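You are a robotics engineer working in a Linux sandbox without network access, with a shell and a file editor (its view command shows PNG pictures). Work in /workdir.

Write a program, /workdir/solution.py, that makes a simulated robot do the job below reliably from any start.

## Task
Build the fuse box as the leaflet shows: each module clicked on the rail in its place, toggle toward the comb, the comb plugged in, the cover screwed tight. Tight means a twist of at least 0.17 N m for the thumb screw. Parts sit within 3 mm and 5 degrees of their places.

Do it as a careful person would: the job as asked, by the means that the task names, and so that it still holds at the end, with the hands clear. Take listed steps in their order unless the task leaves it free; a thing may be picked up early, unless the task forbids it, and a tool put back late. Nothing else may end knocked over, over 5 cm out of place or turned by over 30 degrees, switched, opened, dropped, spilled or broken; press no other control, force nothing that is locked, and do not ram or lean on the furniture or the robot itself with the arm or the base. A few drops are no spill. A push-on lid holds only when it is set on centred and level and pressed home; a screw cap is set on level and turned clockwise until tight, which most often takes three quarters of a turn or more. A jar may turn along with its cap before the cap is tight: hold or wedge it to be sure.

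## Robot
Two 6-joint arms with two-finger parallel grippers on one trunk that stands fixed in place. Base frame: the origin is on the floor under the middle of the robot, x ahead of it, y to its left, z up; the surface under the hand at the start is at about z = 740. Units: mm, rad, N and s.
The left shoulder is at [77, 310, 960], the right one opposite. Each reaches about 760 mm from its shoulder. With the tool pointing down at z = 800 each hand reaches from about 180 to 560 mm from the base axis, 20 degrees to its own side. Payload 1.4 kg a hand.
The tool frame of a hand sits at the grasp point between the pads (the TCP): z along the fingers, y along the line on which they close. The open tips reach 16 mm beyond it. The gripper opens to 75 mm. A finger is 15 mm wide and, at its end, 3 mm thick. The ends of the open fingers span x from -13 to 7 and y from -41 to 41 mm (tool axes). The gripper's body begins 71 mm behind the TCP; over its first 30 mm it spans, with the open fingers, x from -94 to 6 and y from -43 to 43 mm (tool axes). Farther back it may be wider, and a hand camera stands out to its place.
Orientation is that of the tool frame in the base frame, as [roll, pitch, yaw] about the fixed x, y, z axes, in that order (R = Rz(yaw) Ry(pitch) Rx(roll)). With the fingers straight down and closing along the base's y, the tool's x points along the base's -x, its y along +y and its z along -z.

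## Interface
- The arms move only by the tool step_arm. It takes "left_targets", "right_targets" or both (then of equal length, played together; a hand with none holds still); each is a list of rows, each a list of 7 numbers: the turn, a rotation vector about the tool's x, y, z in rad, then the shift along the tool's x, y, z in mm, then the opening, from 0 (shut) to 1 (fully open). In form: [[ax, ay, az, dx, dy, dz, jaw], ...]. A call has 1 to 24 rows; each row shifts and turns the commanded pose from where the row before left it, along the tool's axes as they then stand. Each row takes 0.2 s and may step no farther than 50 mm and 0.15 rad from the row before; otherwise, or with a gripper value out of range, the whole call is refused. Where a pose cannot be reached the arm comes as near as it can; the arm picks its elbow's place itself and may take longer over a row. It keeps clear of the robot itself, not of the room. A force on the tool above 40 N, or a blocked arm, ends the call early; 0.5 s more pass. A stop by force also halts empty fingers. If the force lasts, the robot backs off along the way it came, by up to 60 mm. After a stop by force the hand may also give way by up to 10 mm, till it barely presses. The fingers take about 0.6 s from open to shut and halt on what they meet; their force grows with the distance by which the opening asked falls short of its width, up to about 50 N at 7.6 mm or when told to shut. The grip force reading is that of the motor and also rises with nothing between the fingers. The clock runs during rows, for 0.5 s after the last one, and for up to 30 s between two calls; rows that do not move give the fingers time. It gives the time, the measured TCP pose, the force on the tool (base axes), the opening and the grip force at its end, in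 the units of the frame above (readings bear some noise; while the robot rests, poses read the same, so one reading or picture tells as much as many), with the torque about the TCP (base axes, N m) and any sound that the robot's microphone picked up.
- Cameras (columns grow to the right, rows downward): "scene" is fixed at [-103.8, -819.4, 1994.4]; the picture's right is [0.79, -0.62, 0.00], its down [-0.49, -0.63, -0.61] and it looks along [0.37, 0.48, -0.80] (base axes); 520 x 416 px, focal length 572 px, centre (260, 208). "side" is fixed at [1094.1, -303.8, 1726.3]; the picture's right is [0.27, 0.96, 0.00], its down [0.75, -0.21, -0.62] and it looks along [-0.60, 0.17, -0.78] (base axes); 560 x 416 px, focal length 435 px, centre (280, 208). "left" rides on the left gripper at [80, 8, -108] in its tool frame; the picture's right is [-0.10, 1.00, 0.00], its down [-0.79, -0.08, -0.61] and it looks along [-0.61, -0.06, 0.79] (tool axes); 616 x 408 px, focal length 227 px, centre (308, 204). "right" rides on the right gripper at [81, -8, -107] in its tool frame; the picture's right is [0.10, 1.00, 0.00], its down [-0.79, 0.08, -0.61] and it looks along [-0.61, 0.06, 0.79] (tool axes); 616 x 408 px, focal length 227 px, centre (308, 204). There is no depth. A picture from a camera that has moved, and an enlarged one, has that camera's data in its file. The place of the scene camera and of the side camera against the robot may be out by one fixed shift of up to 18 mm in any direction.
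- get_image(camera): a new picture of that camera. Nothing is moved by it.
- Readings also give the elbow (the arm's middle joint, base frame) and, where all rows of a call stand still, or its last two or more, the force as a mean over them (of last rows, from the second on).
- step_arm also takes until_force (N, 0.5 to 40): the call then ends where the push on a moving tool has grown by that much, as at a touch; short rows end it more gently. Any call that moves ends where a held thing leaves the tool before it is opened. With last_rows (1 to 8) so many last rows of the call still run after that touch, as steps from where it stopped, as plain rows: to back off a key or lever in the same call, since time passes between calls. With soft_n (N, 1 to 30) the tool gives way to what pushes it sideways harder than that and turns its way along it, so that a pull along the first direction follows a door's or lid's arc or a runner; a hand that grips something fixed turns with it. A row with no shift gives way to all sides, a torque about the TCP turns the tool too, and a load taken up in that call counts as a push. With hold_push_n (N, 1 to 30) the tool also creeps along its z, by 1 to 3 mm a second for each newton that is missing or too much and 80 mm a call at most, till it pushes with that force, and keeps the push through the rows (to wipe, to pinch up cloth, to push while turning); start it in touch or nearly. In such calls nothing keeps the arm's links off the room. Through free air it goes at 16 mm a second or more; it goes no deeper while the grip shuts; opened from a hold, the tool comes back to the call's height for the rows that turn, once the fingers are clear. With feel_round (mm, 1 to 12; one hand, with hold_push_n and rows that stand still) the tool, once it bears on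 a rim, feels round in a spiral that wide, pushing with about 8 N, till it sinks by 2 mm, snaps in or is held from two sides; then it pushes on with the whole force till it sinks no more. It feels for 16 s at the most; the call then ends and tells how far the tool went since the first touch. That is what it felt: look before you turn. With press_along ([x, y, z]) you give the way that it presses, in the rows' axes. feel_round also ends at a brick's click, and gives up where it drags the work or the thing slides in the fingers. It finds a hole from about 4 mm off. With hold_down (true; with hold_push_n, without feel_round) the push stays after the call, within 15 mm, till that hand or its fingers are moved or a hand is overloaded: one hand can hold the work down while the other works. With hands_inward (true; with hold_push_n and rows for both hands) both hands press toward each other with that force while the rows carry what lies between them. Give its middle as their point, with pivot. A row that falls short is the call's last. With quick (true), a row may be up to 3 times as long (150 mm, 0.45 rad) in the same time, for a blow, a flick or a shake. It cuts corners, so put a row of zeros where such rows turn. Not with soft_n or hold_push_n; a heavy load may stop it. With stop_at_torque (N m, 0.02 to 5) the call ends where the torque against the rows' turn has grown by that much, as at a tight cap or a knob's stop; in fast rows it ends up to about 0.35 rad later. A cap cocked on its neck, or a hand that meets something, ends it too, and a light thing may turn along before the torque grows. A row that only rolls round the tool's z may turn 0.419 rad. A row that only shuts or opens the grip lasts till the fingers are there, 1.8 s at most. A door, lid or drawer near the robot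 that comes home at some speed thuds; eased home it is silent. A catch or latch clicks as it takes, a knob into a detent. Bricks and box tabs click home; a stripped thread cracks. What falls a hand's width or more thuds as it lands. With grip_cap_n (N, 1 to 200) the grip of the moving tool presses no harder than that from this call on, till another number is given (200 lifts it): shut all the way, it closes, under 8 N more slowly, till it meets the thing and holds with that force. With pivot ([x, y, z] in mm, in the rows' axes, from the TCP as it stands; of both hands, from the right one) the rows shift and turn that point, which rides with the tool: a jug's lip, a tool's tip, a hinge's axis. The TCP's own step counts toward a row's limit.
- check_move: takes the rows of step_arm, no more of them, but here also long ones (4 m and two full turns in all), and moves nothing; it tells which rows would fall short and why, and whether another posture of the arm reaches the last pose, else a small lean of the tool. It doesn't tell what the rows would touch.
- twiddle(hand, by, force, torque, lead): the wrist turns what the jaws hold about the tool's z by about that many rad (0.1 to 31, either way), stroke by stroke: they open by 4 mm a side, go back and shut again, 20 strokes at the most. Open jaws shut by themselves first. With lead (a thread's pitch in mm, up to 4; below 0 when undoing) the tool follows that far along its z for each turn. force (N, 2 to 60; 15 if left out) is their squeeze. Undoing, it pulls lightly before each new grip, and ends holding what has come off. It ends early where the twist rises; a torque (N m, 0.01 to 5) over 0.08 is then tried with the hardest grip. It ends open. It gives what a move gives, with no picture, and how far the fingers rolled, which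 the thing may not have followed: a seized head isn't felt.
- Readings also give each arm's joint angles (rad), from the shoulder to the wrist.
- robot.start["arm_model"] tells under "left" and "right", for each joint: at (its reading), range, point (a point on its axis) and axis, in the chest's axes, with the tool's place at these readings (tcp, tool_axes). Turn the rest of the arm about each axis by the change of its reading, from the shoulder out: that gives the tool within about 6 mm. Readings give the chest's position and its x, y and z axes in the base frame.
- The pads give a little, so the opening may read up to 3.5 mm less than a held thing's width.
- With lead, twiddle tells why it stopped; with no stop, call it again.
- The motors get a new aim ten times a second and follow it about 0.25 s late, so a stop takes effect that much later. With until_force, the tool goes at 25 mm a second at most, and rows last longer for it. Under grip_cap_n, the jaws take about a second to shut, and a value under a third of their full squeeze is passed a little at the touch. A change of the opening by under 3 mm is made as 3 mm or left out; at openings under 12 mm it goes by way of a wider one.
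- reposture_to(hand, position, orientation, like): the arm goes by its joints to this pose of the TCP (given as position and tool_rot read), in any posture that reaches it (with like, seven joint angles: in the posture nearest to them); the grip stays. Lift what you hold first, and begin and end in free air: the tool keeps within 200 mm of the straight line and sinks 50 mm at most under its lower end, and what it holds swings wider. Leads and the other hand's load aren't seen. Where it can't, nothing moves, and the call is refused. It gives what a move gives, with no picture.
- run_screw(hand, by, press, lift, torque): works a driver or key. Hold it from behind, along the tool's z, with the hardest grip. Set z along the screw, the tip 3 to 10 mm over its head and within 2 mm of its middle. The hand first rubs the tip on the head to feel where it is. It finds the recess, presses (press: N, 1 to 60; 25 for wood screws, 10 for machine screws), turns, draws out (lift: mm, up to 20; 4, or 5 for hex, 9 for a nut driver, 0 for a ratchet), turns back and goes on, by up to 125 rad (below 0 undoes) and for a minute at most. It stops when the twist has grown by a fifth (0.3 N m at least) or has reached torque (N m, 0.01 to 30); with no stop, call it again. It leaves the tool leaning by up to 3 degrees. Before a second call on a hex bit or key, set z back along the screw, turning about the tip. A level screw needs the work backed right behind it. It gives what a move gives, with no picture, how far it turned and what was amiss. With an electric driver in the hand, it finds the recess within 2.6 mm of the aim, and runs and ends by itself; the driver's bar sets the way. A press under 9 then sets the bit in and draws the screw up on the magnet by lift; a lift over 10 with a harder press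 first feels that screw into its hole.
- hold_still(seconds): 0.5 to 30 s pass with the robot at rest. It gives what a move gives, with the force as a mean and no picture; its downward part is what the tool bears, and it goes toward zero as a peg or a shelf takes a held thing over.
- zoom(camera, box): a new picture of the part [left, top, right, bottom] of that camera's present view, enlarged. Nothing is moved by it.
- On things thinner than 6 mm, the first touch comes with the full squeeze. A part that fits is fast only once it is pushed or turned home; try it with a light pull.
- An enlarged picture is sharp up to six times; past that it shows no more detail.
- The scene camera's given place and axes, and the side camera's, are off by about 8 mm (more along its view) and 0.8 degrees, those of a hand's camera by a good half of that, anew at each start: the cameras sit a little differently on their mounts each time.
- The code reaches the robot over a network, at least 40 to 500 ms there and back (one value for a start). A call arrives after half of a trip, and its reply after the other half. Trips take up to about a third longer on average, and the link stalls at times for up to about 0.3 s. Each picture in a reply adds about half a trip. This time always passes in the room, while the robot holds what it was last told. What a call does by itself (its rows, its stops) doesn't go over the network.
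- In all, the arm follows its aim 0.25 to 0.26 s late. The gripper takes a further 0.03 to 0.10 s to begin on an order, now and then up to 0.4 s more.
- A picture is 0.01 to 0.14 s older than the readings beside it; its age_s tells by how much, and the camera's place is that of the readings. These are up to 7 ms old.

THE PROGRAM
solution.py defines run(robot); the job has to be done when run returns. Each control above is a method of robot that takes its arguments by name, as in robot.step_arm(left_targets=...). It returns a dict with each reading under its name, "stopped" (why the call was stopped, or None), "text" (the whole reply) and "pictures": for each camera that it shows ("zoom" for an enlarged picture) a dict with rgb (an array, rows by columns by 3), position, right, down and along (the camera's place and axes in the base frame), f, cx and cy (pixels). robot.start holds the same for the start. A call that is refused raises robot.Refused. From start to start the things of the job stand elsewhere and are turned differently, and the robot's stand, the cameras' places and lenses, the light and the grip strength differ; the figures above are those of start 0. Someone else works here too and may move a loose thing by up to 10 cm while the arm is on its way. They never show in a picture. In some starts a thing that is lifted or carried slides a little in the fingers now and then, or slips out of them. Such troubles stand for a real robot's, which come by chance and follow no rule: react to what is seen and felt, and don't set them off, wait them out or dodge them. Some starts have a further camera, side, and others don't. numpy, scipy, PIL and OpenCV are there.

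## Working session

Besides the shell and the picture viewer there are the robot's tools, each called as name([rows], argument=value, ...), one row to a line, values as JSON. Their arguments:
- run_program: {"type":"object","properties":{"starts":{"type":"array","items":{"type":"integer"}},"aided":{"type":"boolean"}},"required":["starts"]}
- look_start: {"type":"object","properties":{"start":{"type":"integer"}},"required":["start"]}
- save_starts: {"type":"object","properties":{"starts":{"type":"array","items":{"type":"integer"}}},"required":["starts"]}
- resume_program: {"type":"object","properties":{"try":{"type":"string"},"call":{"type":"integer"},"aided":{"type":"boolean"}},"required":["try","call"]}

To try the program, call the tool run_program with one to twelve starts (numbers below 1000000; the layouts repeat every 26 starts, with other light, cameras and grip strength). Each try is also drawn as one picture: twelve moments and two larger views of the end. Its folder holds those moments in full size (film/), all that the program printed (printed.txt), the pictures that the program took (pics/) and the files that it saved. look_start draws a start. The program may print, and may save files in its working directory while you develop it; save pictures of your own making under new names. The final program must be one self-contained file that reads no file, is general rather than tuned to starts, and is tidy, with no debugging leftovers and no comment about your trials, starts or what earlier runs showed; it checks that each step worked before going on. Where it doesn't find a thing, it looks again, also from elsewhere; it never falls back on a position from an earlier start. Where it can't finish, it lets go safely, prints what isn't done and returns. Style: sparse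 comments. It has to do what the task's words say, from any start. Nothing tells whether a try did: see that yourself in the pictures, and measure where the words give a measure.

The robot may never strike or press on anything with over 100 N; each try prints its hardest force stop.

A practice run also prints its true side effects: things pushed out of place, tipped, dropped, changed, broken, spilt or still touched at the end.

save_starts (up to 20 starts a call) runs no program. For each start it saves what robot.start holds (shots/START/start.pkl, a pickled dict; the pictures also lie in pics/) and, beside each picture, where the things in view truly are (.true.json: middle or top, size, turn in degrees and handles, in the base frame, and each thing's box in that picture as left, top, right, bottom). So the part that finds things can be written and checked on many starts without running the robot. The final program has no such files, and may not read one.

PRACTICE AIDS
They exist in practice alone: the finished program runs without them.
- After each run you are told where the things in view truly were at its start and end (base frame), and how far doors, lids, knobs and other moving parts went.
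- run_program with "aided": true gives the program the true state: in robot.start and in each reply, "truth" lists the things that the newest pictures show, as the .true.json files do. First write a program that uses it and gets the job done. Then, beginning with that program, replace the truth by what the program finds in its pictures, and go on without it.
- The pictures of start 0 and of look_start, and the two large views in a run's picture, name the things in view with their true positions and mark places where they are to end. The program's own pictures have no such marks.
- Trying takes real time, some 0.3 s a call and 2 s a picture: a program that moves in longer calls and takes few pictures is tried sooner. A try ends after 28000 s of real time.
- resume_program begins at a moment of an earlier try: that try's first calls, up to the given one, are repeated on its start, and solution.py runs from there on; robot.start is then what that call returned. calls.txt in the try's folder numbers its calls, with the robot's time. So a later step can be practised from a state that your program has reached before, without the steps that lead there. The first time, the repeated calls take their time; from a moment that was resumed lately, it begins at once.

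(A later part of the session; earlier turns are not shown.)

```bash
cd /workdir/w/src; sed -n 1,330p f_scene.py
```

```text
from e_arm import *

# ---------------------------------------------------------------- what is where

ANY_WAY = ([rot(X * a * DEG) @ rot(Y * b * DEG) for a in range(-90, 91, 30) for b in np.linspace(0, 360, 1 + int(11.9 * math.cos(a * DEG)), False)],
           [rot(X * a * DEG) for a in (25, 50, 70, 115, 150)])
LENGTHWISE = (0, -9, 9, -18, 18, -27, 27, -36, 36)  # the cover's long edges fit anywhere along its length


class Thing:
    """mark: a paint that gives it away, where that lies, and its least and greatest area;
    rests: the ways it can lie, as turns about x and y, likeliest first; spins: its symmetry about z;
    twin: the axis of a half turn after which it looks much the same; goal: its place in the box."""

    def __init__(self, name, shape, mark=None, rests=((0, 0),), spins=1, twin=None, goal=None, weight=0.0):
        self.name, self.shape, self.mark, self.goal, self.weight = name, shape, mark, goal, weight
        self.rests = [rot(X * a * DEG) @ rot(Y * b * DEG) for a, b in rests]
        self.spins = [turn(Z * 2 * math.pi * k / spins) for k in range(spins)]
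        self.twin = None if twin is None else turn(twin * math.pi, shape.middle)
        self.T, self.last, self.fast, self.seated, self.shunned = None, None, False, False, []

    def lose(self, T):
        self.T, self.last = None, apply(T, self.shape.middle)

    def turns(self, rest):
        """Distinct orientations in one way of lying, a few millimetres apart."""
        full = 2 * math.pi / (len(self.spins) if abs(rest[2, 2]) > 0.99 else 1)
        steps = math.ceil(full / max(7 * DEG, min(30 * DEG, 9 / self.shape.radius)))
        return [rot(Z * full * k / steps) @ rest for k in range(steps)]

    @property
    def middle(self):
        return apply(self.T, self.shape.middle)

    def resting(self, R, xy, level=TABLE):
        middle = R @ self.shape.middle
        return pose((xy[0] - middle[0], xy[1] - middle[1], level - (self.shape.corners @ R[2]).min()), R)

    def reversal(self, view, T, others=()):
        """How much darker a view is where the part's black pieces would be if it were turned round."""
        if self.twin is None:
            return 0.0
        uv = view.project(apply(T, self.shape.corners))
        grid = np.stack(np.meshgrid(*np.linspace(uv.min(axis=0), uv.max(axis=0), 48).T), axis=-1).reshape(-1, 2)
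        grid = grid[view.inside(grid)]
        if not len(grid):
            return 0.0
        rays, black = view.rays(grid), []
        for U in (T, T @ self.twin):
            back = inv(U) @ view.eye.T
            depth, paint, _ = self.shape.cast(back[:3, 3], rays @ back[:3, :3].T, faces=True)
            black.append((paint == PAINT["black"]) & ~view.hidden(rays / np.maximum(depth, 1e-4)[:, None], others))
        light = view.sample(grid[:, None])[:, 0].max(axis=1) + 15
        own, turned = light[black[0] & ~black[1]], light[black[1] & ~black[0]]
        if min(len(own), len(turned)) < 4:
            return 0.0
        return math.log(np.median(own) / np.median(turned)) * min(1.0, min(len(own), len(turned)) / 25)

    def is_reversed(self, view, T, others=()):
        return self.reversal(view, T, others) > 0.3

    def flattened(self, T):
        """The pose turned to lie flat, if it nearly does."""
        up = max((R[2] @ S[:3, :3] for R in self.rests for S in self.spins), key=lambda v: v @ T[2, :3])
        if angle_between(up, T[2, :3]) > 11 * DEG:
            return None
        return turn(rotvec(swing(T[:3, :3] @ up, Z)), apply(T, self.shape.middle)) @ T


class Calibration:
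    """Kalman filter over the joint offsets and camera tilts of both arms, with the box as the landmark."""

    SPREAD = np.array([15, 30, 30, 40, 30, 40, 6, 6, 6]) / 1000
    JITTER = np.array([1.5, 1.5, 2.0, 2.0, 2.0, 2.0]) / 1000

    def __init__(self, arms, box):
        self.arms, self.box = arms, box
        self.P = np.diag(np.concatenate([self.SPREAD, self.SPREAD, [0, 0, 0]]) ** 2)
        self.forget_box()

    def forget(self, first, spread):
        part = slice(first, first + len(spread))
        self.P[part], self.P[:, part] = 0, 0
        self.P[part, part] = np.diag(spread) ** 2

    def forget_box(self):
        self.forget(18, [80, 80, 0.5])

    def slopes(self, view, point):
        """How a point that is fixed to the camera moves with each unknown of its arm."""
        places, axes, T = view.arm.kin.chain(view.joints + view.arm.offset)
        places, axes = np.vstack([places] + [T[:3, 3]] * 3), np.vstack([axes, T[:3, :3].T])
        return np.vstack([np.cross(axes, point - places).T, axes.T])

    def doubt(self, view, point):
        own = 9 * self.arms.index(view.arm)
        J = self.slopes(view, point)[:3]
        return math.sqrt(np.trace(J @ self.P[own:own + 9, own:own + 9] @ J.T))

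    def correct(self, view, seen, clear):
        """Takes in where a view shows the box. A surprise means that the box has moved or, failing that,
        that the view is misread or, if it is clear, that the arm's offsets are wrong."""
        arm, box, own = view.arm, self.box, 9 * self.arms.index(view.arm)
        relative, about = inv(view.eye.T) @ seen.T, shift(*seen.about)
        self.P[own:own + 6, own:own + 6] += np.eye(6) * 0.0005 ** 2
        offset, mount, place, d = arm.offset, arm.mount, box.T, np.zeros(21)
        for k in range(3):
            T = view.eye.T @ relative @ about
            J, H = self.slopes(view, T[:3, 3]), np.zeros((6, 21))
            H[:, own:own + 9], H[[0, 1, 5], [18, 19, 20]] = -J, 1
            noise = seen.covariance + (J[:, :6] * self.JITTER ** 2) @ J[:, :6].T + np.diag([0.4] * 3 + [0.003] * 3) ** 2
            error = pose_error(T, box.T @ about) + H @ d
            S = np.linalg.inv(H @ self.P @ H.T + noise)
            if k == 0 and error @ S @ error / 6 > 12:
                print("surprise", math.sqrt(error @ S @ error / 6))
                kept = self.P.copy()
                self.forget_box()
                if error @ np.linalg.solve(H @ self.P @ H.T + noise, error) / 6 > 10:
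                    self.P = kept
                    if not clear:
                        return
                    self.forget(own, 2 * self.SPREAD)
                S = np.linalg.inv(H @ self.P @ H.T + noise)
            gain = self.P @ H.T @ S
            d = gain @ error
            arm.offset, arm.mount = offset + d[own:own + 6], turn(d[own + 6:own + 9]) @ mount
            box.T = shift(d[18], d[19]) @ turn(Z * d[20], apply(place, seen.about)) @ place
            arm.aim_view(view)
        other, d = self.arms[1 - own // 9], d[9 - own:18 - own]
        other.offset, other.mount = other.offset + d[:6], turn(d[6:]) @ other.mount
        self.P = self.P - gain @ H @ self.P
        self.P = (self.P + self.P.T) / 2


def levelled(T):
    return pose((*T[:2, 3], TABLE), rot(Z * heading(T[:3, 0])))


def edge_on(view, shape, T):
    """Whether a camera is too low over the cover to tell where it is."""
    return shape is COVER and apply(inv(T), view.eye.T[:3, 3])[2] < COVER_TOP + 30


def shifted_guesses(view, shape, T, mm, turns, others):
    """Poses near T, best first, that a coarse search over shifts and turns suggests."""
    middle = apply(T, shape.middle)
    finder = Finder(view, shape, middle, mm)
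    found = [finder.slide(turn(Z * deg * DEG, middle) @ T, others) for deg in turns]
    return [T for _, T in sorted(found, key=lambda f: -f[0])]


class Scene:
    def __init__(self, robot):
        self.arms = [Arm(robot, "left"), Arm(robot, "right")]
        self.box = Thing("box", BOX)
        self.boards = [Thing("breaker board", BREAKER_BOARD), Thing("cover board", COVER_BOARD)]
        self.bars = [Thing(c + " bar", BARS[c], (c, (0, 0, 18), 250, 3200), ((0, 0), (90, 0), (180, 0), (0, 90)), 2, X,
                           shift(e * SOCKET_X, SOCKET_Y, FLOOR)) for c, e in (("blue", -1), ("green", 1))]
        sides, ends = ((0, 90), (0, -90)), ((90, 0), (-90, 0))
        self.module = Thing("earth leakage module", MODULE, ("white", (0, 0, 32), 1200, 11000), sides + ((0, 0),) + ends,
                            twin=Z, goal=shift(-3 * PITCH, RAIL_Y, SEAT), weight=1.5)
        self.breakers = [Thing(c + " breaker", BREAKERS[c], (c, (0, 0, 66), 100, 2200), ((0, 0),) + sides + ends,
                               twin=Z, goal=shift((k - 1.5) * PITCH, RAIL_Y, SEAT), weight=0.8) for k, c in enumerate(RATINGS)]
        self.comb = Thing("comb", COMB, ("black", (0, -10, 17), 350, 3800), ((90, 0), (0, 0), (-133, 0), (35, 0)),
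                          goal=shift(PITCH / 2, RAIL_Y + PIN_Y, SEAT + SHOULDER - PIN_HOLE))
        self.cover = Thing("cover", COVER, ("yellow", (-85, 56, COVER_TOP), 70, 600),
                           goal=shift(0, 0, LID - COVER_TOP), weight=2.0)
        self.screws = [Thing("thumb screw", SCREW, ("black", (0, 0, 24), 170, 1000), ((0, 0), (180, 0), (90, 0)), 12,
                             goal=shift(e * POST_X, 0, LID - SHAFT)) for e in (-1, 1)]
        self.parts = self.bars + [self.module] + self.breakers + [self.comb, self.cover] + self.screws
        self.things = [self.box] + self.boards + self.parts
        self.calibration = Calibration(self.arms, self.box)
        self.assembly = BOX

    def place_of(self, thing):
        for arm in self.arms:
            if arm.part is thing:
                return arm.T @ arm.grasp
        return self.box.T @ thing.goal if thing.seated else thing.T

    def solids(self, without=(), swell=0.0):
        known = [t for t in self.things if t not in without and self.place_of(t) is not None]
        return [(t.shape, self.place_of(t), swell) for t in known] + [(TRUNK, np.eye(4), swell)]

    def seat(self, thing, seated=True):
        """Counts a part as belonging to the box, by which the box is then seen too."""
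        thing.seated = seated
        solids = BOX.solids + [s.moved(t.goal) for t in self.parts if t.seated for s in t.shape.solids]
        if self.cover.seated:
            solids = [s for s in solids if (np.abs(s.corners).max(axis=0) > (129, 84, LID - 1)).any()]
        self.assembly = Shape(solids)

    def loose(self, swell, without=()):
        return self.solids([self.box, *without] + [t for t in self.parts if t.seated], swell)

    def fit_box(self, view, T, mm, others):
        for reach in (mm, 4):
            guess = Guess(T, 20, 5, BOX.middle)
            fit([(view, self.assembly, guess, others)], reach)
            T = guess.T
        score, count = agreement(view, self.assembly, T, others)
        return score * (count > 60), guess

    def see_box(self, view, mm=6.0, least=0.35):
        """Fits the box in a view and updates the calibration. Returns the box's pose as that view shows it."""
        box, others = self.box, self.loose(2.0)
        best, seen = 0.0, None
        for mm in (max(mm, min(60, 2.5 * self.calibration.doubt(view, box.middle))), 45):
            tries = shifted_guesses(view, self.assembly, box.T, mm, (0, -4, 4), others)[:2] + [box.T] if mm > 9 else [box.T]
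            best, seen = max([(best, seen)] + [self.fit_box(view, T, min(mm, 12), others) for T in tries], key=lambda f: f[0])
            if best > 0.47:
                break
        if best < least:
            print("box not seen", best)
            return None
        relative = inv(view.eye.T) @ seen.T
        print("box", view.arm.name, round(best, 2), "off", pose_error(seen.T, box.T) * [1, 1, 1, 1000, 1000, 1000])
        self.calibration.correct(view, seen, best > 0.5)
        return view.eye.T @ relative

    def ground(self, points, margin=2.0):
        """The height of the table, a board or the box under each point."""
        floor = np.full(len(points), TABLE)
        inner = (COVER.high[:2], LID) if self.cover.seated else (COVER.high[:2] - 4, FLOOR)
        for thing, half, height in [(t, t.shape.high[:2], BOARD) for t in self.boards] + [(self.box, BOX.high[:2], BASE), (self.box, *inner)]:
            if thing.T is not None:
                floor[np.all(np.abs(apply(inv(thing.T), points)[:, :2]) < half - margin, axis=1)] = TABLE + height
        return floor

    def put_on_ground(self, thing):
        points = apply(thing.T, thing.shape.skin)
        sunk = (self.ground(points) - points[:, 2]).max()
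        if abs(sunk) < 6:
            thing.T = shift(z=sunk) @ thing.T

    def sinking(self, thing, T):
        """What counts against the pose of a screw that reaches into the ground: from above, both its ends look alike."""
        if thing.shape is not SCREW:
            return 0.0
        if self.cover.seated and any(gap(self.box.T @ screw.goal @ shift(z=5.5), T)[0] < 5 for screw in self.screws):
            return 0.0
        points = apply(T, SCREW.corners)
        return 0.04 * max(0.0, (self.ground(points, 8) - points[:, 2]).max() - 5)

    def dropped(self, thing, T, eye):
        """The pose moved along the line of sight until it rests on the table or a board."""
        ray, moved = apply(T, thing.shape.middle) - eye, T
        for _ in range(2):
            points = apply(moved, thing.shape.skin)
            floor = self.ground(points, 6) if thing in self.parts else TABLE
            moved = shift(*ray * (floor - points[:, 2]).max() / min(ray[2], -20)) @ moved
        return moved if abs(moved[2, 3] - T[2, 3]) < 18 else T

    def fit_resting(self, view, thing, T, mm, others):
        """Fits a thing that may lean, and takes it to lie flat unless that fits worse."""
        shape, eye, score = thing.shape, view.eye.T[:3, 3], 0.0
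        if thing in self.parts:
            free = Guess(self.dropped(thing, T, eye), (15, 15, 4), (5, 5, 12), shape.middle)
            fit([(view, shape, free, others)], mm)
            score, T, mm = agreement(view, shape, free.T, others)[0] - self.sinking(thing, free.T), free.T, 3
        flat = thing.flattened(T)
        if flat is not None:
            bound = Guess(self.dropped(thing, flat, eye), (15, 15, 2.5), (0.6, 0.6, 12), shape.middle)
            fit([(view, shape, bound, others)], mm)
            flat_score = agreement(view, shape, bound.T, others)[0] - self.sinking(thing, bound.T)
            if flat_score > score - 0.04:
                return flat_score, bound.T
        return score, T

    def fit_leaning(self, view, thing, T, others):
        """Fits a part closely; where it shows poorly, also tries whether it leans on an edge."""
        found = [self.fit_resting(view, thing, T, 3, others)]
        if found[0][0] < 0.55 and thing in self.parts and np.ptp(self.ground(apply(T, thing.shape.corners))) > 0:
            for axis in T[:3, :3].T[np.abs(T[2, :3]) < 0.7]:
                for deg in (-13, 13):
                    score, leaning = self.fit_resting(view, thing, turn(axis * deg * DEG, apply(T, thing.shape.middle)) @ T, 5, others)
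                    found.append((score - 0.04, leaning))
        return max(found, key=lambda f: f[0])

    def track(self, view, thing, mm=6.0):
        """Corrects the pose of a resting thing. Returns how well the view shows it there."""
        others = self.solids([thing], 1.0)
        if edge_on(view, thing.shape, thing.T):
            return 0.5
        tries = [thing.T] + (shifted_guesses(view, thing.shape, thing.T, mm, (0, -10, 10), others)[:2] if mm > 6 else [])
        score, T = max((self.fit_resting(view, thing, T, min(mm, 5), others) for T in tries), key=lambda f: f[0])
        if thing is self.cover:
            score, T = max((self.fit_resting(view, thing, T @ shift(x=x), 5, others) for x in LENGTHWISE), key=lambda f: f[0])
        score, T = self.fit_leaning(view, thing, T, others)
        if thing.is_reversed(view, T, others):
            score, T = self.fit_resting(view, thing, T @ thing.twin, 3, others)
        print("track", thing.name, round(score, 2), pose_error(T, thing.T)[:3], "z", round(apply(T, thing.shape.corners)[:, 2].min(), 1))
        if score > 0.3:
            thing.T = T
        return score

    def track_around(self, view, thing):
        """Corrects the poses of whatever lies close to a thing."""
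        for near in self.boards + self.parts:
            if near is not thing and near.T is not None and self.place_of(near) is near.T:
                if clearance([(near.shape, near.T)], [(thing.shape, thing.T)], 35) < 35:
                    others, shape = self.solids([near], 1.0), near.shape
                    guess = Guess(near.T, (8, 8, 4), (0.4, 0.4, 2), np.clip(apply(inv(near.T), thing.middle), shape.low, shape.high))
                    fit([(view, shape, guess, others)], 11)
                    score, count = agreement(view, shape, guess.T, others)
                    print("around", near.name, score, count, agreement(view, shape, near.T, others)[0], guess.offset()[:3])
                    snap(view, [(shape, guess.T, others)], "around " + near.name)
                    if count > 40 and score > max(0.28, agreement(view, shape, near.T, others)[0] + 0.05):
                        near.T = levelled(guess.T) if near in self.boards else guess.T
                        if near in self.parts:
                            self.put_on_ground(near)

    def see_held(self, view):
        """Corrects the pose of the part in the fingers."""
        arm = view.arm
        shape, own, others = arm.part.shape, copy.copy(view), [(self.assembly, inv(arm.T) @ self.box.T, 0.0)]
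        own.eye = Guess(arm.mount)
        if edge_on(own, shape, arm.grasp):
            return
        before = agreement(own, shape, arm.grasp, others)[0]
        found = [(before + 0.035, arm.grasp)]

        def attempt(T, mm, penalty):
            for reach in (mm, 2):
                guess = Guess(T, (mm, 0.7, mm), (1.5, 1.5 * mm, 1.5), apply(inv(T), (0, 0, 6)))
                if shape is SCREW:  # too little of it shows to tell its distance
                    ray = unit(guess.centre() - arm.mount[:3, 3])
                    guess.weight[:3, :3] += np.outer(ray, ray) / 0.25 ** 2
                fit([(own, shape, guess, others)], reach)
                T = guess.T
```

```bash
cd /workdir/w/src; sed -n 330,575p f_scene.py
```

```text
                T = guess.T
            found.append((agreement(own, shape, T, others)[0] - penalty, T))

        for mm, slid in ((3, 0), (8, 0), (6, 7), (6, 13)):
            if mm == 3 or max(f[0] for f in found) < (0.3 if shape is SCREW else 0.45 if slid else 1.0):
                attempt(shift(*-slid * arm.T[2, :3]) @ arm.grasp, mm, (mm + 2 * slid) / 500)
        score, T = max(found, key=lambda f: f[0])
        for x in LENGTHWISE[1:] if shape is COVER and score < 0.62 else ():
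            attempt(T @ shift(x=x), 5, 0.04)
        score, T = max(found, key=lambda f: f[0])
        print("held", arm.part.name, before, score, pose_error(T, arm.grasp) * [1, 1, 1, 57, 57, 57])
        if score > 0.28:
            arm.grasp = T

    @staticmethod
    def see_offered(view, back, T, mm):
        """Fits a part that one hand holds out to the other, together with each hand's fingers in the other's view.
        Returns the score and the part's pose."""
        taker, giver, shape = view.arm, back.arm, back.arm.part.shape
        M, hand, tips = inv(giver.mount) @ giver.grasp, inv(giver.mount), fingers(taker.width)
        holder = Shape([s.moved(hand) for s in fingers(giver.width).solids])
        offer = Shape([s.moved(M) for s in shape.solids] + holder.solids)

        def sights(eye, part=None):
            back.eye, own, other = eye, [(PALM, eye.T @ hand, 2.0)], [(PALM, taker.T, 2.0)]
            held = [(shape, part.T if part else eye.T @ M, 1.0)]
            if part is None:
                return [(view, offer, eye, own), (back, tips, Guess(taker.T), held + other)]
            return [(view, shape, part, own + [(holder, eye.T, 1.0)]), (back, tips, Guess(taker.T), held + other),
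                    (view, holder, eye, held + own), (back, shape, part, other + [(tips, taker.T, 1.0)])]

        def attempt(reaches, *guesses):
            for reach in reaches:
                fit(sights(*guesses), reach)
            scores = [agreement(v, s, guess.T, others)[0] for v, s, guess, others in sights(*guesses)]
            return scores[0] + 0.5 * sum(scores[1:]), scores, [guess.T for guess in guesses]

        expected, about = T @ inv(M), apply(M, shape.middle)
        starts = [expected] + (shifted_guesses(view, offer, expected, mm, (0,), []) if mm > 6 else [])
        rigid = max((attempt((min(mm, 8), 3), Guess(expected, 5, 2, about, start)) for start in starts), key=lambda f: f[0])[2][0]
        found = [attempt((6, 2), Guess(rigid, 5, 2, about), Guess(rigid @ M, 6, 4, shape.middle, rigid @ shift(*depth * unit(about)) @ M))
                 for depth in (0, -7, 7, -14)]
        _, scores, (back.eye.T, seen) = max(found, key=lambda f: f[0])
        giver.grasp = giver.mount @ inv(back.eye.T) @ seen
        snap(view, [(shape, seen, []), (holder, back.eye.T, [])], "offered")
        snap(back, [(tips, taker.T, []), (shape, seen, [])], "offered")
        print("offered", *scores, pose_error(seen, T) * [1, 1, 1, 57, 57, 57], pose_error(seen, back.eye.T @ M) * [1, 1, 1, 57, 57, 57])
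        return max(scores[0], min(scores[1:])), seen

    def search(self, view, thing, uv, mm, others, rests, level=TABLE + 6):
        """For each way of lying, the best pose of a thing whose mark shows near a pixel, with its score."""
        shape, point, tries = thing.shape, thing.mark[1], []
        finder = Finder(view, shape, view.on_level(uv, level + point[2]), mm)
        for rank, rest in enumerate(rests):
            for R in thing.turns(rest):
                T = thing.resting(R, (0, 0), level)
                mark = apply(T, point)
                score, T = finder.slide(shift(*view.on_level(uv, mark[2]) - mark) @ T, others)
                tries.append((score, rank, T))
        tries.sort(key=lambda t: -t[0])
        found = []
        for rank in [r for r in range(len(rests)) if r < len(thing.rests) or r in list(dict.fromkeys(t[1] for t in tries))[:8]]:
            own = [T for score, r, T in tries if r == rank and score > max(0.04, (0.75 if rank else 0.55) * tries[0][0])]
            fits = [self.fit_resting(view, thing, T, np.clip(shape.radius / 8, 3, 14), others) for T in own[:2 if rank else 4]]
            for _, T in sorted(fits, key=lambda f: -f[0])[:1 if rank else 2]:
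                score, T = self.fit_resting(view, thing, T, 3, others)
                if 0.2 < score < 0.45:
                    score, T = self.fit_leaning(view, thing, T, others)
                found.append((score, 0.04 * min(rank, 2), T))
        return found

    def sightings(self, views, thing, others):
        """Patches that may be a thing's mark and that no known thing accounts for, the best seen first."""
        paint, point, least, most = thing.mark
        known = [(s, T, 3.0) for s, T, _ in others if s not in (BREAKER_BOARD, COVER_BOARD)]
        out = []
        for view in views:
            for uv, area in view.blobs(paint):
                p = view.on_level(uv, TABLE + 6 + point[2])
                scale, ray = view.scale(p), unit(p - view.eye.T[:3, 3])
                if not (120 < p[0] < 800 and abs(p[1]) < 740 and least < area / scale ** 2 < most):
                    continue
                if view.inside(uv) and not view.hidden(1.5 * apply(inv(view.eye.T), [p]), known)[0]:
                    rim = view.project(p + min(thing.shape.radius, 110) * np.array([X, -X, Y, -Y, 0.5 * Z, 0 * Z]))
                    shown = view.inside(rim) & ~view.hidden(view.rays(rim) * 400, [])
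                    out.append((min(scale, 2.4) * ray[2] ** 2 * shown.mean() ** 2, view, uv, p))
        return sorted(out, key=lambda s: -s[0])

    @staticmethod
    def shown_at(view, thing, others, T=None):
        """The pose of a thing as one view shows it."""
        guess = Guess(thing.T if T is None else T, (5, 5, 3), 0.8, thing.shape.middle)
        fit([(view, thing.shape, guess, others)], 7)
        return guess.T

    def support(self, views, thing, T, others):
        """How well all views together bear out a pose."""
        total, weight = 0.0, 0.35
        for view in views:
            outline = Outline(view, thing.shape, T, others)
            if outline.count > 15:
                score, count = agreement(view, thing.shape, self.shown_at(view, thing, others, T), others)
                share = min(1.0, count / 120) * min(1.0, view.scale(T[:3, 3]) / 1.7) * outline.shown
                share *= view.inside(view.project(apply(T, thing.shape.skin))).mean()
                total, weight = total + share * score, weight + share
        return total / weight - self.sinking(thing, T)

    def weigh(self, views, thing, found, others):
        """The pose among those found in one view that all views bear out best, with its score."""
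        top = max((score for score, _, _ in found), default=0)
        return max([(self.support(views, thing, T, others) - penalty, T) for score, penalty, T in found
                    if score > max(0.28, top - 0.1) and clearance([(thing.shape, shift(z=4) @ T)], others) > -5],
                   key=lambda f: f[0], default=(0.0, None))

    def accept(self, views, thing, score, T, others):
        if score > 0.2:
            thing.T = T
            if thing.twin is not None and sum(thing.reversal(view, self.shown_at(view, thing, others), others) for view in views) > 0.1:
                thing.T = thing.T @ thing.twin
        print("detect", thing.name, round(score, 2), T is not None and (apply(T, thing.shape.middle), T[2, :3]))
        return score

    def detect(self, views, thing, rests=None):
        """Finds a part in any of the views. Returns how well they show it."""
        others, best, tried = self.solids([thing], 1.0), (0.0, None), []
        for _, view, uv, p in self.sightings(views, thing, others)[:16]:
            near = [v for v, q in tried if np.linalg.norm(p - q) < 32]
            if view in near or len(near) > 2:
                continue
            tried.append((view, p))
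            found = self.search(view, thing, uv, 16, others, rests or thing.rests)
            best = max(best, self.weigh(views, thing, found, others), key=lambda f: f[0])
            if best[0] > 0.42:
                break
        return self.accept(views, thing, *best, others)

    def rummage(self, views, thing):
        """Finds a part that has fallen and may lie any way round, also in the box or on other things."""
        others = self.solids([thing], 1.0)
        best = (0.0, None) if thing.T is None else (self.support(views, thing, thing.T, others) + 0.02, thing.T)
        around = thing.last + np.array(list(itertools.product((-45, 0, 45), (-45, 0, 45), [0])))
        tops = [apply(T, s.corners)[:, 2].max() for s, T, _ in others if s is not TRUNK and s.distance(apply(inv(T), around * [1, 1, 0] + [0, 0, TABLE + 60]), 30).min() < 25]
        levels = [self.ground(around).max() + 5] + [top - 12 for top in [max(tops, default=0)] if top > self.ground(around).max() + 35]
        tries = [(view, uv, 20, TABLE + 10) for _, view, uv, _ in self.sightings(views, thing, others)[:3]]
        tries += [(view, view.project([*thing.last[:2], level + 15]), 85, level) for view in views[:3] for level in levels]
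        for view, uv, mm, level in tries:
            if best[0] < 0.42 and view.inside(uv):
                found = self.search(view, thing, uv, mm, others, thing.rests + ANY_WAY[thing.shape is SCREW], level)
                best = max(best, self.weigh(views, thing, found, others), key=lambda f: f[0])
        return self.accept(views, thing, *best, others)

    def recheck(self, view, near):
        """Forgets the loose parts near a place that a view should show and does not."""
        for thing in self.parts:
            if thing.T is not None and self.place_of(thing) is thing.T and not thing.fast:
                others = self.solids([thing], 1.0)
                outline = Outline(view, thing.shape, thing.T, others)
                if np.linalg.norm((thing.middle - near)[:2]) < 190 and outline.count > 50 and outline.shown > 0.5:
                    score = agreement(view, thing.shape, self.shown_at(view, thing, others), others)[0]
                    if score < 0.3 and self.track(view, thing, 12) < 0.3:
                        thing.lose(thing.T)

    def sweep(self, views, thing, near, facing, others):
        """The likeliest poses, view by view, of a large thing that stands on the table near a place."""
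        near = np.array([*near[:2], TABLE + BOARD])
        for view in views:
            if view.inside(view.project(near), -100):
                finder = Finder(view, thing.shape, near, 50)
                tries = [finder.slide(thing.resting(rot(Z * (facing + deg * DEG)), near[:2] + (x, y)), others)
                         for x, y, deg in itertools.product((-80, 0, 80), (-80, 0, 80), range(-20, 21, 5))]
                for _, T in sorted(tries, key=lambda f: -f[0])[:4]:
                    yield view, T

    def detect_box(self, views):
        best = 0.35
        for near in itertools.product((620, 400), (0, -200, 200)):
            for view, T in self.sweep(views, self.box, near, -math.pi / 2, []):
                score, guess = self.fit_box(view, T, 14, [])
                if score > best:
                    best, self.box.T = score, levelled(guess.T)
            if self.box.T is not None:
                break
        print("detect box", round(best, 2))

    def detect_board(self, views, board, near):
        others = self.solids([board], 1.0)
        found = [self.fit_resting(view, board, self.fit_resting(view, board, T, 14, others)[1], 5, others)
                 for view, T in self.sweep(views, board, near, heading(self.box.T[:3, 0]), others)]
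        found = [(self.support(views, board, T, others), T) for _, T in sorted(found, key=lambda f: -f[0])[:6]]
        score, T = max(found, key=lambda f: f[0], default=(0, None))
        if score > 0.15:
            board.T = levelled(T)
        print("detect", board.name, round(score, 2))

    def refine(self, views, thing):
        """Fits a known part anew in the view that shows it best."""
        others = self.solids([thing], 1.0)
        self.track(max(views, key=lambda v: Outline(v, thing.shape, thing.T, others, most=2000).count), thing)

    def balance(self, views):
        """Takes the colour cast out of each camera, by the white floor of the box."""
        floor = apply(self.box.T, list(itertools.product(range(-95, 96, 5), (-60, -50, -40, 15, 22), [FLOOR])))
        for arm in self.arms:
            own, colours = [v for v in views if v.arm is arm], [np.zeros((0, 3))]
            for view in own:
                uv = view.project(floor)
                uv = uv[view.inside(uv) & ~view.hidden(apply(inv(view.eye.T), floor), [])].astype(int)
                colours.append(view.rgb[uv[:, 1], uv[:, 0]])
            colours = np.vstack(colours)
            colours = colours[colours.max(axis=1) < 240]
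            if len(colours) > 40:
                white = np.median(colours, axis=0)
                arm.gains = np.array([0.96, 1.005, 1.035]) * white.mean() / white
            for view in own:
                view.balance(arm.gains)

    def calibrate(self, views):
        """Takes in the clearest sights of the box first, since a poor one may be a false fit."""
        waiting = list(views)
        for least in (0.47, 0.37):
            for view in list(waiting):
                view.arm.aim_view(view)
                if not view.inside(view.project(self.box.middle), -50) or self.see_box(view, 15, least) is not None:
                    waiting.remove(view)
        for view in views:
            view.arm.aim_view(view)

    def detect_all(self, views):
        """Looks for everything that is not yet known."""
        tall = [t for t in [self.cover] + self.breakers if t.T is None]
        for thing in tall:
            self.detect(views, thing, thing.rests[:1])
        for board, on_it in zip(self.boards, (self.breakers, [self.cover])):
            middles = [t.middle for t in on_it if t.T is not None]
            if board.T is None and middles:
                self.detect_board(views, board, np.mean(middles, axis=0) + 50 * (Y if len(on_it) == 1 else X))
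        for thing in tall:
            if thing.T is not None:
                self.refine(views, thing)
        for thing in self.parts:
            if thing.T is None:
                self.detect(views, thing, thing.rests[:2] if thing in self.bars else None)
```

```bash
cd /workdir/w/src; cat g_plan.py
```

```text
from f_scene import *

# ---------------------------------------------------------------- grasps

class Grasps:
    """The ways to pinch a shape, as tool poses in its frame.

    A pinch is a point, the closing axis, the width, the depths of the fingertips beyond the point,
    a cost, and whether the part can be fitted in that grip."""

    def __init__(self, shape, pinches, side=1.5):
        rows, part = [], [(shape, np.eye(4))]
        for point, axis, width, depths, cost, fitting in pinches:
            axis = unit(axis)
            first = unit(np.cross(axis, np.cross(-Z, axis))) if abs(axis[2]) < 0.9 else Y
            for k, flip, (rank, depth) in itertools.product(range(24), (1, -1), enumerate(depths)):
                G = tool_pose(point, rot(axis * k * 15 * DEG) @ first, flip * axis) @ shift(-side, 0, depth - 16)
                if (clearance([(fingers(width + 1.5), G)], part, 2) > -0.3 and clearance([(HAND, G)], part, 6) > 5
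                        and clearance([(fingers(min(75, width + 8)), G)], part, 2) > 0.5):
                    blind = max(0.0, COVER_TOP + 65 - apply(G, (80, 0, -108))[2]) / 4 if shape is COVER else 0.0
                    rows.append((G, point, width, cost + 0.7 * rank + blind, fitting))
        self.G, self.point, self.width, self.cost, self.fitting = (np.array(column) for column in zip(*rows))
        self._crowded = {}

    def crowded(self, taker):
        """A quick test of which grasps are in the way of a second hand."""
        if taker not in self._crowded:
            M = inv(self.G[taker]) @ self.G
            out = M[:, 2, 2] > 0.6
            for k in np.flatnonzero(~out):
                tips, body = apply(M[k], fingers(self.width[k], self.width[k] + 8).skin), apply(M[k], HAND.skin[::2])
                out[k] = (fingers(self.width[taker], self.width[taker] + 12).distance(tips, 4).min() < 3
                          or HAND.distance(np.vstack([tips, body]), 25).min() < 24.9)
            self._crowded[taker] = out
        return self._crowded[taker]


def module_pinches(width):
    high = (-11, 11) if width > 30 else ()
    return ([((0, 0, 63), Y, 44.8, (8,), 0, True), ((0, 0, 38), X, width, (10,), 0.5, False), ((0, 0, 58), X, width, (10,), 1, False)]
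            + [((x, 0, z), Y, 44.8, (5,), 1.5, False) for x in high for z in (62, 68)]
            + [((x, y, 25), Z, SHOULDER, (5,), 2, False) for x in high or (0,) for y in (-32, 32, -37, 37)]
            + [((x, y, z), Y, 23.1, (2,), 8, False) for x in high or (0,) for y in (-29.45, 29.45) for z in (1.5, 3)])


PINCHES = {
    MODULE: module_pinches(35.4),
    COMB: [((0, -10.9, 18), Y, 6.6, (4.5, 2), 0, True), ((0, -10.9, 20), Y, 6.6, (1.5,), 2.5, False)]
    + [((0, -4.5, 13.5), (0, 0.65, -0.76), 29, (2,), 8, False)] + [((x, 0, 2.5), X, 3.4, (4, 2.5), 25, False) for x in (0, -36, 36)]
    + [((x, -10.9, 18), Y, 6.6, (4.5, 2), 2, False) for x in (-25, 25, -48, 48)]
    + [((x, 0, 6.1), Z, 11.8, (6, 4), 1 + abs(x) / 36, False) for x in PITCH * np.arange(-3, 4)],
    COVER: [((x, y, 63.5), Y, 6.2, (6, 4), abs(y) / 20 + abs(x) / 8, True) for x in (0, -25, 25) for y in RIBS_Y],
    SCREW: [(p, rot(Z * deg * DEG) @ Y, width, depths, cost, cost == 0) for deg in range(0, 180, 30)
            for p, width, depths, cost in (((0, 0, 24), 24.4, (4,), 0), ((0, 0, 7), 4.4, (6,), 3))],
    **{shape: module_pinches(17.5) for shape in BREAKERS.values()},
    **{shape: [((x, 0, 21), Y, 11.9, (8, 4), abs(x) / 20, x == 0) for x in (0, -24, 24)]
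       + [((x, 0, 14), Z, 28, (2.5,), 1 + abs(x) / 20, False) for x in (0, -24, 24)]
       + [((0, 0, 7), Y, 11.9, (7,), 2, False), ((0, 0, 21), X, 70, (7,), 9, False), ((0, 0, 14), X, 70, (3,), 9, False)] for shape in BARS.values()},
}


Step = collections.namedtuple("Step", "arm pinch tool end kind")


def tilt_of(tools):
    return np.degrees(np.arccos(np.clip(-tools[..., 2, 2], -1, 1)))


# ---------------------------------------------------------------- planning

class Planner:
    """Plans the arms' ways, and the chain of grasps that takes a part to its place."""

    REGRASP, HANDOVER, DROP, BACK = 8.0, 14.0, 90.0, 45.0
    SITES = list(itertools.product(range(270, 560, 30), range(-480, 481, 30)))
    AIR = [tool_pose((350, 0, 990), d, rot(unit(d) * deg * DEG) @ unit(np.cross(d, (0.3, 0.5, 0.8))))
           for d in np.array(list(itertools.product((-1, 0, 1), repeat=3)), float) if d.any() for deg in range(0, 360, 30)]

    def __init__(self, scene):
        self.scene, self.arms, self.tables = scene, scene.arms, {}
        self.random, self.mishaps, self.bold = np.random.default_rng(1), 0, False

    def grasps(self, thing):
        shape = BREAKERS["red"] if thing in self.scene.breakers else BARS["blue"] if thing in self.scene.bars else thing.shape
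        if shape not in self.tables:
            self.tables[shape] = Grasps(shape, PINCHES[shape], 0 if shape is SCREW else 1.5)
        return self.tables[shape]

    @staticmethod
    def limbs(arm, q):
        points, axes, T = arm.kin.chain(q)
        down = rot(axes[1] * q[1:4].sum()) @ -Z
        return [(HAND, T), (FOREARM, tool_pose(points[2], points[3] - points[2], axes[1])), (WRIST, tool_pose(points[3], down, axes[1]))]

    def obstacles(self, arm, without=(), alone=False):
        other = self.arms[arm is self.arms[0]]
        fixed = self.scene.solids([*without, arm.part]) + [(BACKDROP, np.eye(4))]
        return fixed if alone else fixed + self.limbs(other, other.q) + [(fingers(other.width), other.T)]

    @staticmethod
    def above(bodies):
        return min(apply(T, shape.corners)[:, 2].min() for shape, T in bodies) - TABLE

    def fits(self, arm, T, width, obstacles, wider=16, own=None, tight=1.2):
        """The cost of the tightness of a grasp, on its way in and with the fingers open or shut."""
        least, jaw = 6.0, self.opening(T, width, wider, own)
        spare, tight = (2.5, tight - 0.9) if self.bold else (5, tight)
        for back in (0, 18, self.BACK) if jaw else ():
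            limbs = self.limbs(arm, arm.kin.reach(T @ shift(z=-back), arm.offset))
            tips = [(fingers(jaw if back else width, jaw), limbs[0][1])]
            least = min(least, clearance(limbs, obstacles, 12) - spare, clearance(tips, obstacles, 6))
            if least < tight:
                break
        return 0.5 * (6 - least) if jaw and least >= tight else np.inf

    def opening(self, T, width, wider=16, own=None):
        """How far the fingers open to pass over a part, or None if they cannot."""
        for jaw in np.minimum(75, width + (min(wider, 10) if self.bold else wider) + np.array([0, 8, 18])):
            if own is None or all(clearance([(fingers(jaw), T @ shift(z=-d))], [own], 3) > min(2, (75 - width) / 3) for d in (0, 10)):
                return float(jaw)
        return None

    def strain(self, arm, tools, level=None, lax=0.0):
        """The cost of tool poses by reach, and by the room that they leave above the ground."""
        inside = arm.kin.inverse(tools, arm.offset)[1]
        cost = np.where(inside > 0.035 - lax / 80, 4 * np.maximum(0, 1 - inside / 0.25) ** 2, np.inf)
        if level is not None:
            tips, body = (np.min(tools[..., 2, :3] @ s.corners.T, axis=-1) + tools[..., 2, 3] - level for s in (fingers(30), HAND))
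            cost += np.where((tips > 1.2 - lax) & (body > 7 - lax), np.maximum(0, 25 - body) / 8 + np.maximum(0, 4 - tips) / 2, np.inf)
        return cost

    def crowd(self, thing, keep_clear):
        """What a part must not be set down on or near. The cover may rest on a board."""
        return self.scene.solids([thing] + self.scene.boards * (thing is self.scene.cover)) + list(keep_clear or ())

    def sites(self, thing, keep_clear=None):
        """The roomiest places for a part on either side of the table."""
        shape, others, sites = thing.shape, self.crowd(thing, keep_clear), []
        radius = np.sort(shape.high - shape.low)[1:].mean() / 2
        points = np.array([(x, y, z) for x, y in self.SITES for z in (TABLE + 6, TABLE + 42)])
        room = np.min([s.distance(apply(inv(T), points), radius + 90) for s, T, _ in others], axis=0).reshape(-1, 2).min(axis=1)
        merit = np.where(room > radius + 14, room - 0.25 * np.abs(points[::2, 0] - 340) - 0.05 * np.abs(points[::2, 1]), -np.inf)
        for k in np.argsort(-merit)[:np.isfinite(merit).sum()]:
            near = [q for q in sites if (q[1] > 0) == (points[2 * k, 1] > 0)]
            if len(near) < 2 + 2 * (shape is COVER) and all(np.linalg.norm(points[2 * k] - q) > 70 for q in near):
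                sites.append(points[2 * k])
        return sites

    def landing(self, arm):
        """A tool pose that puts the held part down as near and as flat as the hand allows, or None."""
        thing, T, options = arm.part, arm.T @ arm.grasp, []
        upright, places = pose(R=swing(arm.T[:3, 2], -Z) @ T[:3, :3]), [apply(T, thing.shape.middle)] + self.sites(thing)
        flats = [pose(R=swing(T[:3, :3] @ rest[2], Z) @ T[:3, :3]) for rest in thing.rests]
        for p, flat, share, deg in itertools.product(places, flats, (0, 0.3, 0.6, 1), range(0, 360, 30)):
            end = thing.resting(rot(Z * deg * DEG) @ blend(flat, upright, share)[:3, :3], p)
            level = self.scene.ground(apply(end, thing.shape.corners)).max()
            tool = shift(z=level - TABLE) @ end @ inv(arm.grasp)
            fall = max(0.0, level + 3 - apply(tool, fingers(arm.width + 14).corners)[:, 2].min())
            tool, (far, angle) = shift(z=fall) @ tool, gap(tool, arm.T)
            cost = self.strain(arm, tool, level) + far / 40 + 2 * angle + fall / 2 + 20 * share * gap(flat, upright)[1]
            options.append((float(cost) + max(0.0, np.linalg.norm(p[:2]) - 560) / 6 + 100 * (level > TABLE + BOARD), tool))
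        obstacles = self.obstacles(arm, alone=True)
        for cost, tool in sorted(options, key=lambda o: o[0]):
            if cost < 100 and clearance([(thing.shape, shift(z=4) @ tool @ arm.grasp)], obstacles, 3) > 2:
                if self.fits(arm, tool, arm.width, obstacles, 12) < np.inf:
                    return tool
        return None

    def stands(self, thing, keep_clear):
        """Poses in which a part may be set down, in all turns."""
        scene, shape, others, out = self.scene, thing.shape, self.crowd(thing, keep_clear), []
        rests = [R for R in thing.rests[:1 if shape is COMB else 3] if abs(R[2]).max() > 0.99 and (R[2, 2] > -0.5 or shape is SCREW)]
        for p, R, deg in itertools.product(self.sites(thing, keep_clear), rests, range(0, 360, 20)):
            T = thing.resting(rot(Z * deg * DEG) @ R, p)
            T[2, 3] += scene.ground(apply(T, shape.skin)).max() - TABLE
            if clearance([(shape, T)], others, 15) > 14 and clearance([(shape, shift(z=2) @ T)], scene.solids(scene.parts), 2) > 0:
                out.append(T)
        return out

    def approaches(self, arm, thing, table):
        """Tool poses for each grasp of a resting part, square to it or askew, with their costs."""
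        out = unit((thing.middle - arm.kin.points[0]) * [1, 1, 0])
        skews = np.array([pose(R=rot(np.cross(out, Z) * lean * DEG) @ rot(Z * yaw * DEG))
                          for lean in (0, 6, 12, 19, 26, 34, 42, 50) for yaw in (0, -12, 12, -25, 25)])
        square, points = thing.T @ table.G, apply(thing.T, table.point)
        tools = skews @ square[:, None]
        tools[..., :3, 3] += points[:, None] - np.einsum("vij,gj->gvi", skews[:, :3, :3], points)
        askew = np.degrees(np.arccos(np.clip(np.sum(tools[..., :3, 1] * square[:, None, :3, 1], axis=-1), -1, 1)))
        turned = np.degrees(np.arccos(np.clip((np.trace(skews, axis1=1, axis2=2) - 2) / 2, -1, 1)))
        cost = askew * (0.35 + table.width[:, None] / 30 + (thing.shape is SCREW)) + 0.15 * turned + (tilt_of(tools) / 35) ** 2
        cost[table.width[:, None] * np.sin(askew * DEG) > 12] = np.inf
        return tools, cost + self.strain(arm, tools, self.scene.ground(thing.middle[None])[0] - 0.5)

    def chain(self, thing, keep_clear=None, shunned=(), without=()):
        """The cheapest series of Steps that takes a part to its place in the box, or with keep_clear
        to anywhere on the table away from those shapes. None if there is none. Each mishap shuffles the costs a little."""
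        table, anywhere = self.grasps(thing), keep_clear is not None
        holder = next((arm for arm in self.arms if arm.part is thing), None)
        G, lax, dice = table.G.copy(), np.zeros((2, len(table.G))), np.random.default_rng(self.mishaps)
        price = table.cost + min(self.mishaps, 4) * dice.random(len(G))
        if holder:
            G[holder.pinch], lax[self.arms.index(holder), holder.pinch] = inv(holder.grasp), 4
        else:
            self.scene.put_on_ground(thing)
        goals = [] if anywhere else [self.scene.box.T @ thing.goal @ S for S in thing.spins]
        stands = self.stands(thing, keep_clear)
        air = [T @ shift(*-thing.shape.middle) for T in self.AIR]
        poses, kind = np.array(goals + stands + air), np.repeat(["fit", "stand", "air"], [len(goals), len(stands), len(air)])
        obstacles = self.obstacles(self.arms[0], [thing, *without], alone=True)
        cost = np.empty((2, len(G), len(poses)), np.float32)
        for (a, arm), (p, T) in itertools.product(enumerate(self.arms), enumerate(poses)):
            tools = T @ G
            if kind[p] == "air":
                free = (tools[:, 1, 2] * arm.sign < 0.05) & (arm.kin.inverse(tools, arm.offset)[1] > 0.12 - lax[a] / 60)
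                cost[a, :, p] = np.where(free, self.strain(arm, tools, TRUNK.solids[0].corners[:, 2].max()), np.inf)
            elif kind[p] == "stand":
                shaky = 10 * (thing.shape is SCREW and T[2, 2] > -0.5)
                cost[a, :, p] = shaky + (tilt_of(tools) / 35) ** 2 + self.strain(arm, tools, TABLE, lax[a])
            else:
                upright = table.fitting & (tilt_of(tools) < 50)
                strain = 2 * self.strain(arm, tools) + self.strain(arm, shift(z=22) @ tools)
                cost[a, :, p] = np.where(upright, (tilt_of(tools) / 12) ** 2 + strain, np.inf)
                for g in np.flatnonzero(np.isfinite(cost[a, :, p])):
                    cost[a, g, p] += self.fits(arm, tools[g], table.width[g], obstacles, 9)
        cost += min(self.mishaps, 4) * dice.random(len(poses)).astype(np.float32) * (kind != "fit")
        if holder:
            picks, entry = None, np.full((2, len(G), 1), np.inf)
            entry[self.arms.index(holder), holder.pinch] = 0
        else:
            picks, entry = map(np.array, zip(*(self.approaches(arm, thing, table) for arm in self.arms)))
            for arm, g in shunned:
                entry[self.arms.index(arm), g] += 12
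        checked, banned = set(), np.zeros((len(G), len(G)), bool)
        for _ in range(120):
            value, choices = self.values(table, price, cost, kind, banned, anywhere)
            for _ in range(600):
                total = entry + ((value if holder else np.minimum(value, self.DROP)) + price)[..., None]
                a, g, v = np.unravel_index(total.argmin(), total.shape)
                if not np.isfinite(total[a, g, v]):
                    return None
                if holder or (a, g, -1 - v) in checked:
                    break
                checked.add((a, g, -1 - v))
                entry[a, g, v] += self.fits(self.arms[a], picks[a, g, v], table.width[g], obstacles, own=(thing.shape, thing.T))
            else:
                return None
            steps, sound, pick = [], True, None if holder else picks[a, g, v]
            if not np.isfinite(value[a, g]):
                return [Step(self.arms[a], g, pick, None, "anyhow")]
            for p, b, h in choices(a, g):
                arm, T = self.arms[a], poses[p]
                steps.append(Step(arm, g, pick, T, kind[p]))
                for c, k in [(a, g), (b, h)][:1 + (h >= 0)] if kind[p] == "stand" else []:
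                    if (c, k, p) not in checked:
                        checked.add((c, k, p))
                        extra = self.fits(self.arms[c], T @ G[k], table.width[k], obstacles)
                        cost[c, k, p] += extra
                        if extra > 1.5:
                            cost[c][:, np.linalg.norm(poses[:, :2, 3] - T[:2, 3], axis=1) < 60] += 0.15
                            sound = False
                if kind[p] == "air" and self.clash(G[g], table.width[g], G[h], table.width[h]):
                    banned[g, h], sound = True, False
                elif kind[p] == "air" and not self.can_meet(arm, T @ G[g], T @ G[h], obstacles):
                    cost[a, g, p], sound = np.inf, False
                a, g, pick = b, h, T @ G[h]
            if sound:
                return steps
        return None

    @staticmethod
    def clash(A, width, B, second_width):
        """Whether a second hand cannot come to a part beside the first."""
        first = [(fingers(width, width + 8), A)]
        second = [(fingers(second_width, second_width + 12), B @ shift(z=-d)) for d in (0, 20)]
        return (clearance([(HAND, A)], second + [(HAND, B)]) < 24.9 or clearance(first, [(HAND, B)]) < 24.9
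                or clearance(first, second, 4) < 3)

    def can_meet(self, giver, A, B, obstacles):
        taker, first = self.arms[giver is self.arms[0]], self.limbs(giver, giver.kin.inverse(A)[0])
        for back in (0, 60):
            q, inside = taker.kin.inverse(B @ shift(z=-back), taker.offset)
            second = self.limbs(taker, q)
            if inside < 0.02 or clearance(first, second) < 22 or clearance(first + second, obstacles) < 20:
                return False
        return giver.kin.inverse(A @ shift(z=-45), giver.offset)[1] > 0.02

    def values(self, table, price, cost, kind, banned, anywhere):
        """Works back from the goal: what it costs to go on from each grasp of each arm, and the choices on the way."""
        stand, air = np.flatnonzero(kind == "stand"), np.flatnonzero(kind == "air")
        ends, count = stand if anywhere else np.flatnonzero(kind == "fit"), len(table.G)
        value, choice = np.full((2, count), np.inf), np.full((2, count, 3), -1)
        levels, on_table = [], cost[:, :, stand]

        def offer(a, total, poses, arms, grasps):
            if len(poses):
                best = total.argmin(axis=1)
                better = total[np.arange(count), best] < value[a] - 1e-3
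                value[a, better] = total[better, best[better]]
                choice[a, better] = np.column_stack(np.broadcast_arrays(poses, arms, grasps))[best[better]]

        for a in (0, 1):
            offer(a, cost[a][:, ends], ends, -1, -1)
        for _ in range(3):
            levels.append(choice.copy())
            fresh = (value + price).astype(np.float32)
            onward = (on_table + fresh[..., None]).reshape(2 * count, len(stand))
            for a in (0, 1):
                offer(a, on_table[a] + onward.min(axis=0) + self.REGRASP, stand, *np.divmod(onward.argmin(axis=0), count))
                for h in np.argsort(fresh[1 - a])[:min(10 + 14 * len(levels[1:]), np.isfinite(fresh[1 - a]).sum())]:
                    usable = air[np.isfinite(cost[1 - a, h, air])]
                    total = cost[a][:, usable] + (cost[1 - a, h, usable] + fresh[1 - a, h] + self.HANDOVER)
                    total[table.crowded(h) | banned[:, h]] = np.inf
                    offer(a, total, usable, 1 - a, h)

        def choices(a, g):
            for level in [choice] + levels[::-1]:
                if g >= 0:
                    p, a, g = level[a, g]
                    yield p, a, g
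        return value, choices

    def room(self, arm, q, obstacles):
        bodies = self.limbs(arm, q)
        T = bodies[0][1]
        bodies += [(fingers(max(arm.width, arm.jaw)), T)] + ([(arm.part.shape, T @ arm.grasp)] if arm.part else [])
        return min(self.above(bodies), clearance(bodies, obstacles, 60))

    def route(self, arm, goal):
        """Joint angles, row by row, of a free way to the given ones."""
        start, obstacles = arm.q, self.obstacles(arm)
        ends = [(q, min(self.room(arm, q, obstacles), 18) - 2.5) for q in (start, goal)]
        levers = np.array([700, 700, 480, 300, 250, 150]) + (140 if arm.part is self.scene.cover else 0)

        def advance(a, b):
            """How far the straight way from a to b is free, as a share of it."""
            t, done, length = 0.0, 0.0, np.linalg.norm((b - a) * levers) + 1e-6
            while done < 1:
                q = a + t * (b - a)
                spare = self.room(arm, q, obstacles) - min([18] + [least + 0.08 * np.linalg.norm((q - e) * levers) for e, least in ends])
                if spare < 0:
                    break
                done, t = t, min(1.0, t + (spare + 8) / length)
            return done

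        def moved(q, up, back=0.0):
            return arm.kin.reach(shift(z=up) @ arm.kin.forward(q) @ shift(z=-back), arm.offset)

        def rows(corners):
            return [q for a, b in zip(corners, corners[1:]) for q in eased(a, b, levers)]

        for lifts in ((0, 0), (0, 60), (60, 0), (60, 60), (0, 130), (130, 60), (60, 130), (130, 130)):
            corners = [start] + [moved(q, mm) for q, mm in zip((start, goal), lifts) if mm] + [goal]
            if all(advance(a, b) == 1 for a, b in zip(corners, corners[1:])):
                return rows(corners)
        trees = [[start]], [[goal]]
        for k in range(240):
            own, other = trees[k % 2], trees[1 - k % 2]
            target = moved(own[self.random.integers(len(own))][-1], self.random.uniform(0, 120), self.random.uniform(0, 90))
            target = arm.kin.clamp(target + self.random.normal(0, 0.35 * self.random.random(), 6) - arm.offset) + arm.offset
            for tree in (own, other):
                branch = min(tree, key=lambda b: np.linalg.norm((b[-1] - target) * levers))
                share = advance(branch[-1], target)
                target = branch[-1] + (share if share == 1 else 0.8 * share) * (target - branch[-1])
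                if share < 0.1:
                    break
                tree.append(branch + [target])
            else:
                if share == 1:
                    rest, corners = trees[0][-1][1:] + trees[1][-1][-2::-1], [start]
                    while rest:
                        far = next(i for i in range(len(rest) - 1, -1, -1) if i == 0 or advance(corners[-1], rest[i]) == 1)
                        corners, rest = corners + [rest[far]], rest[far + 1:]
                    return rows(corners)
        return None


def eased(a, b, levers):
    steps = int(max(np.linalg.norm((b - a) * levers) / 40, np.abs(b - a).max() / 0.085)) + 2
    return [a + (b - a) * (0.5 * t + 0.25 - 0.25 * math.cos(math.pi * t)) for t in np.arange(1, steps + 1) / steps]
```

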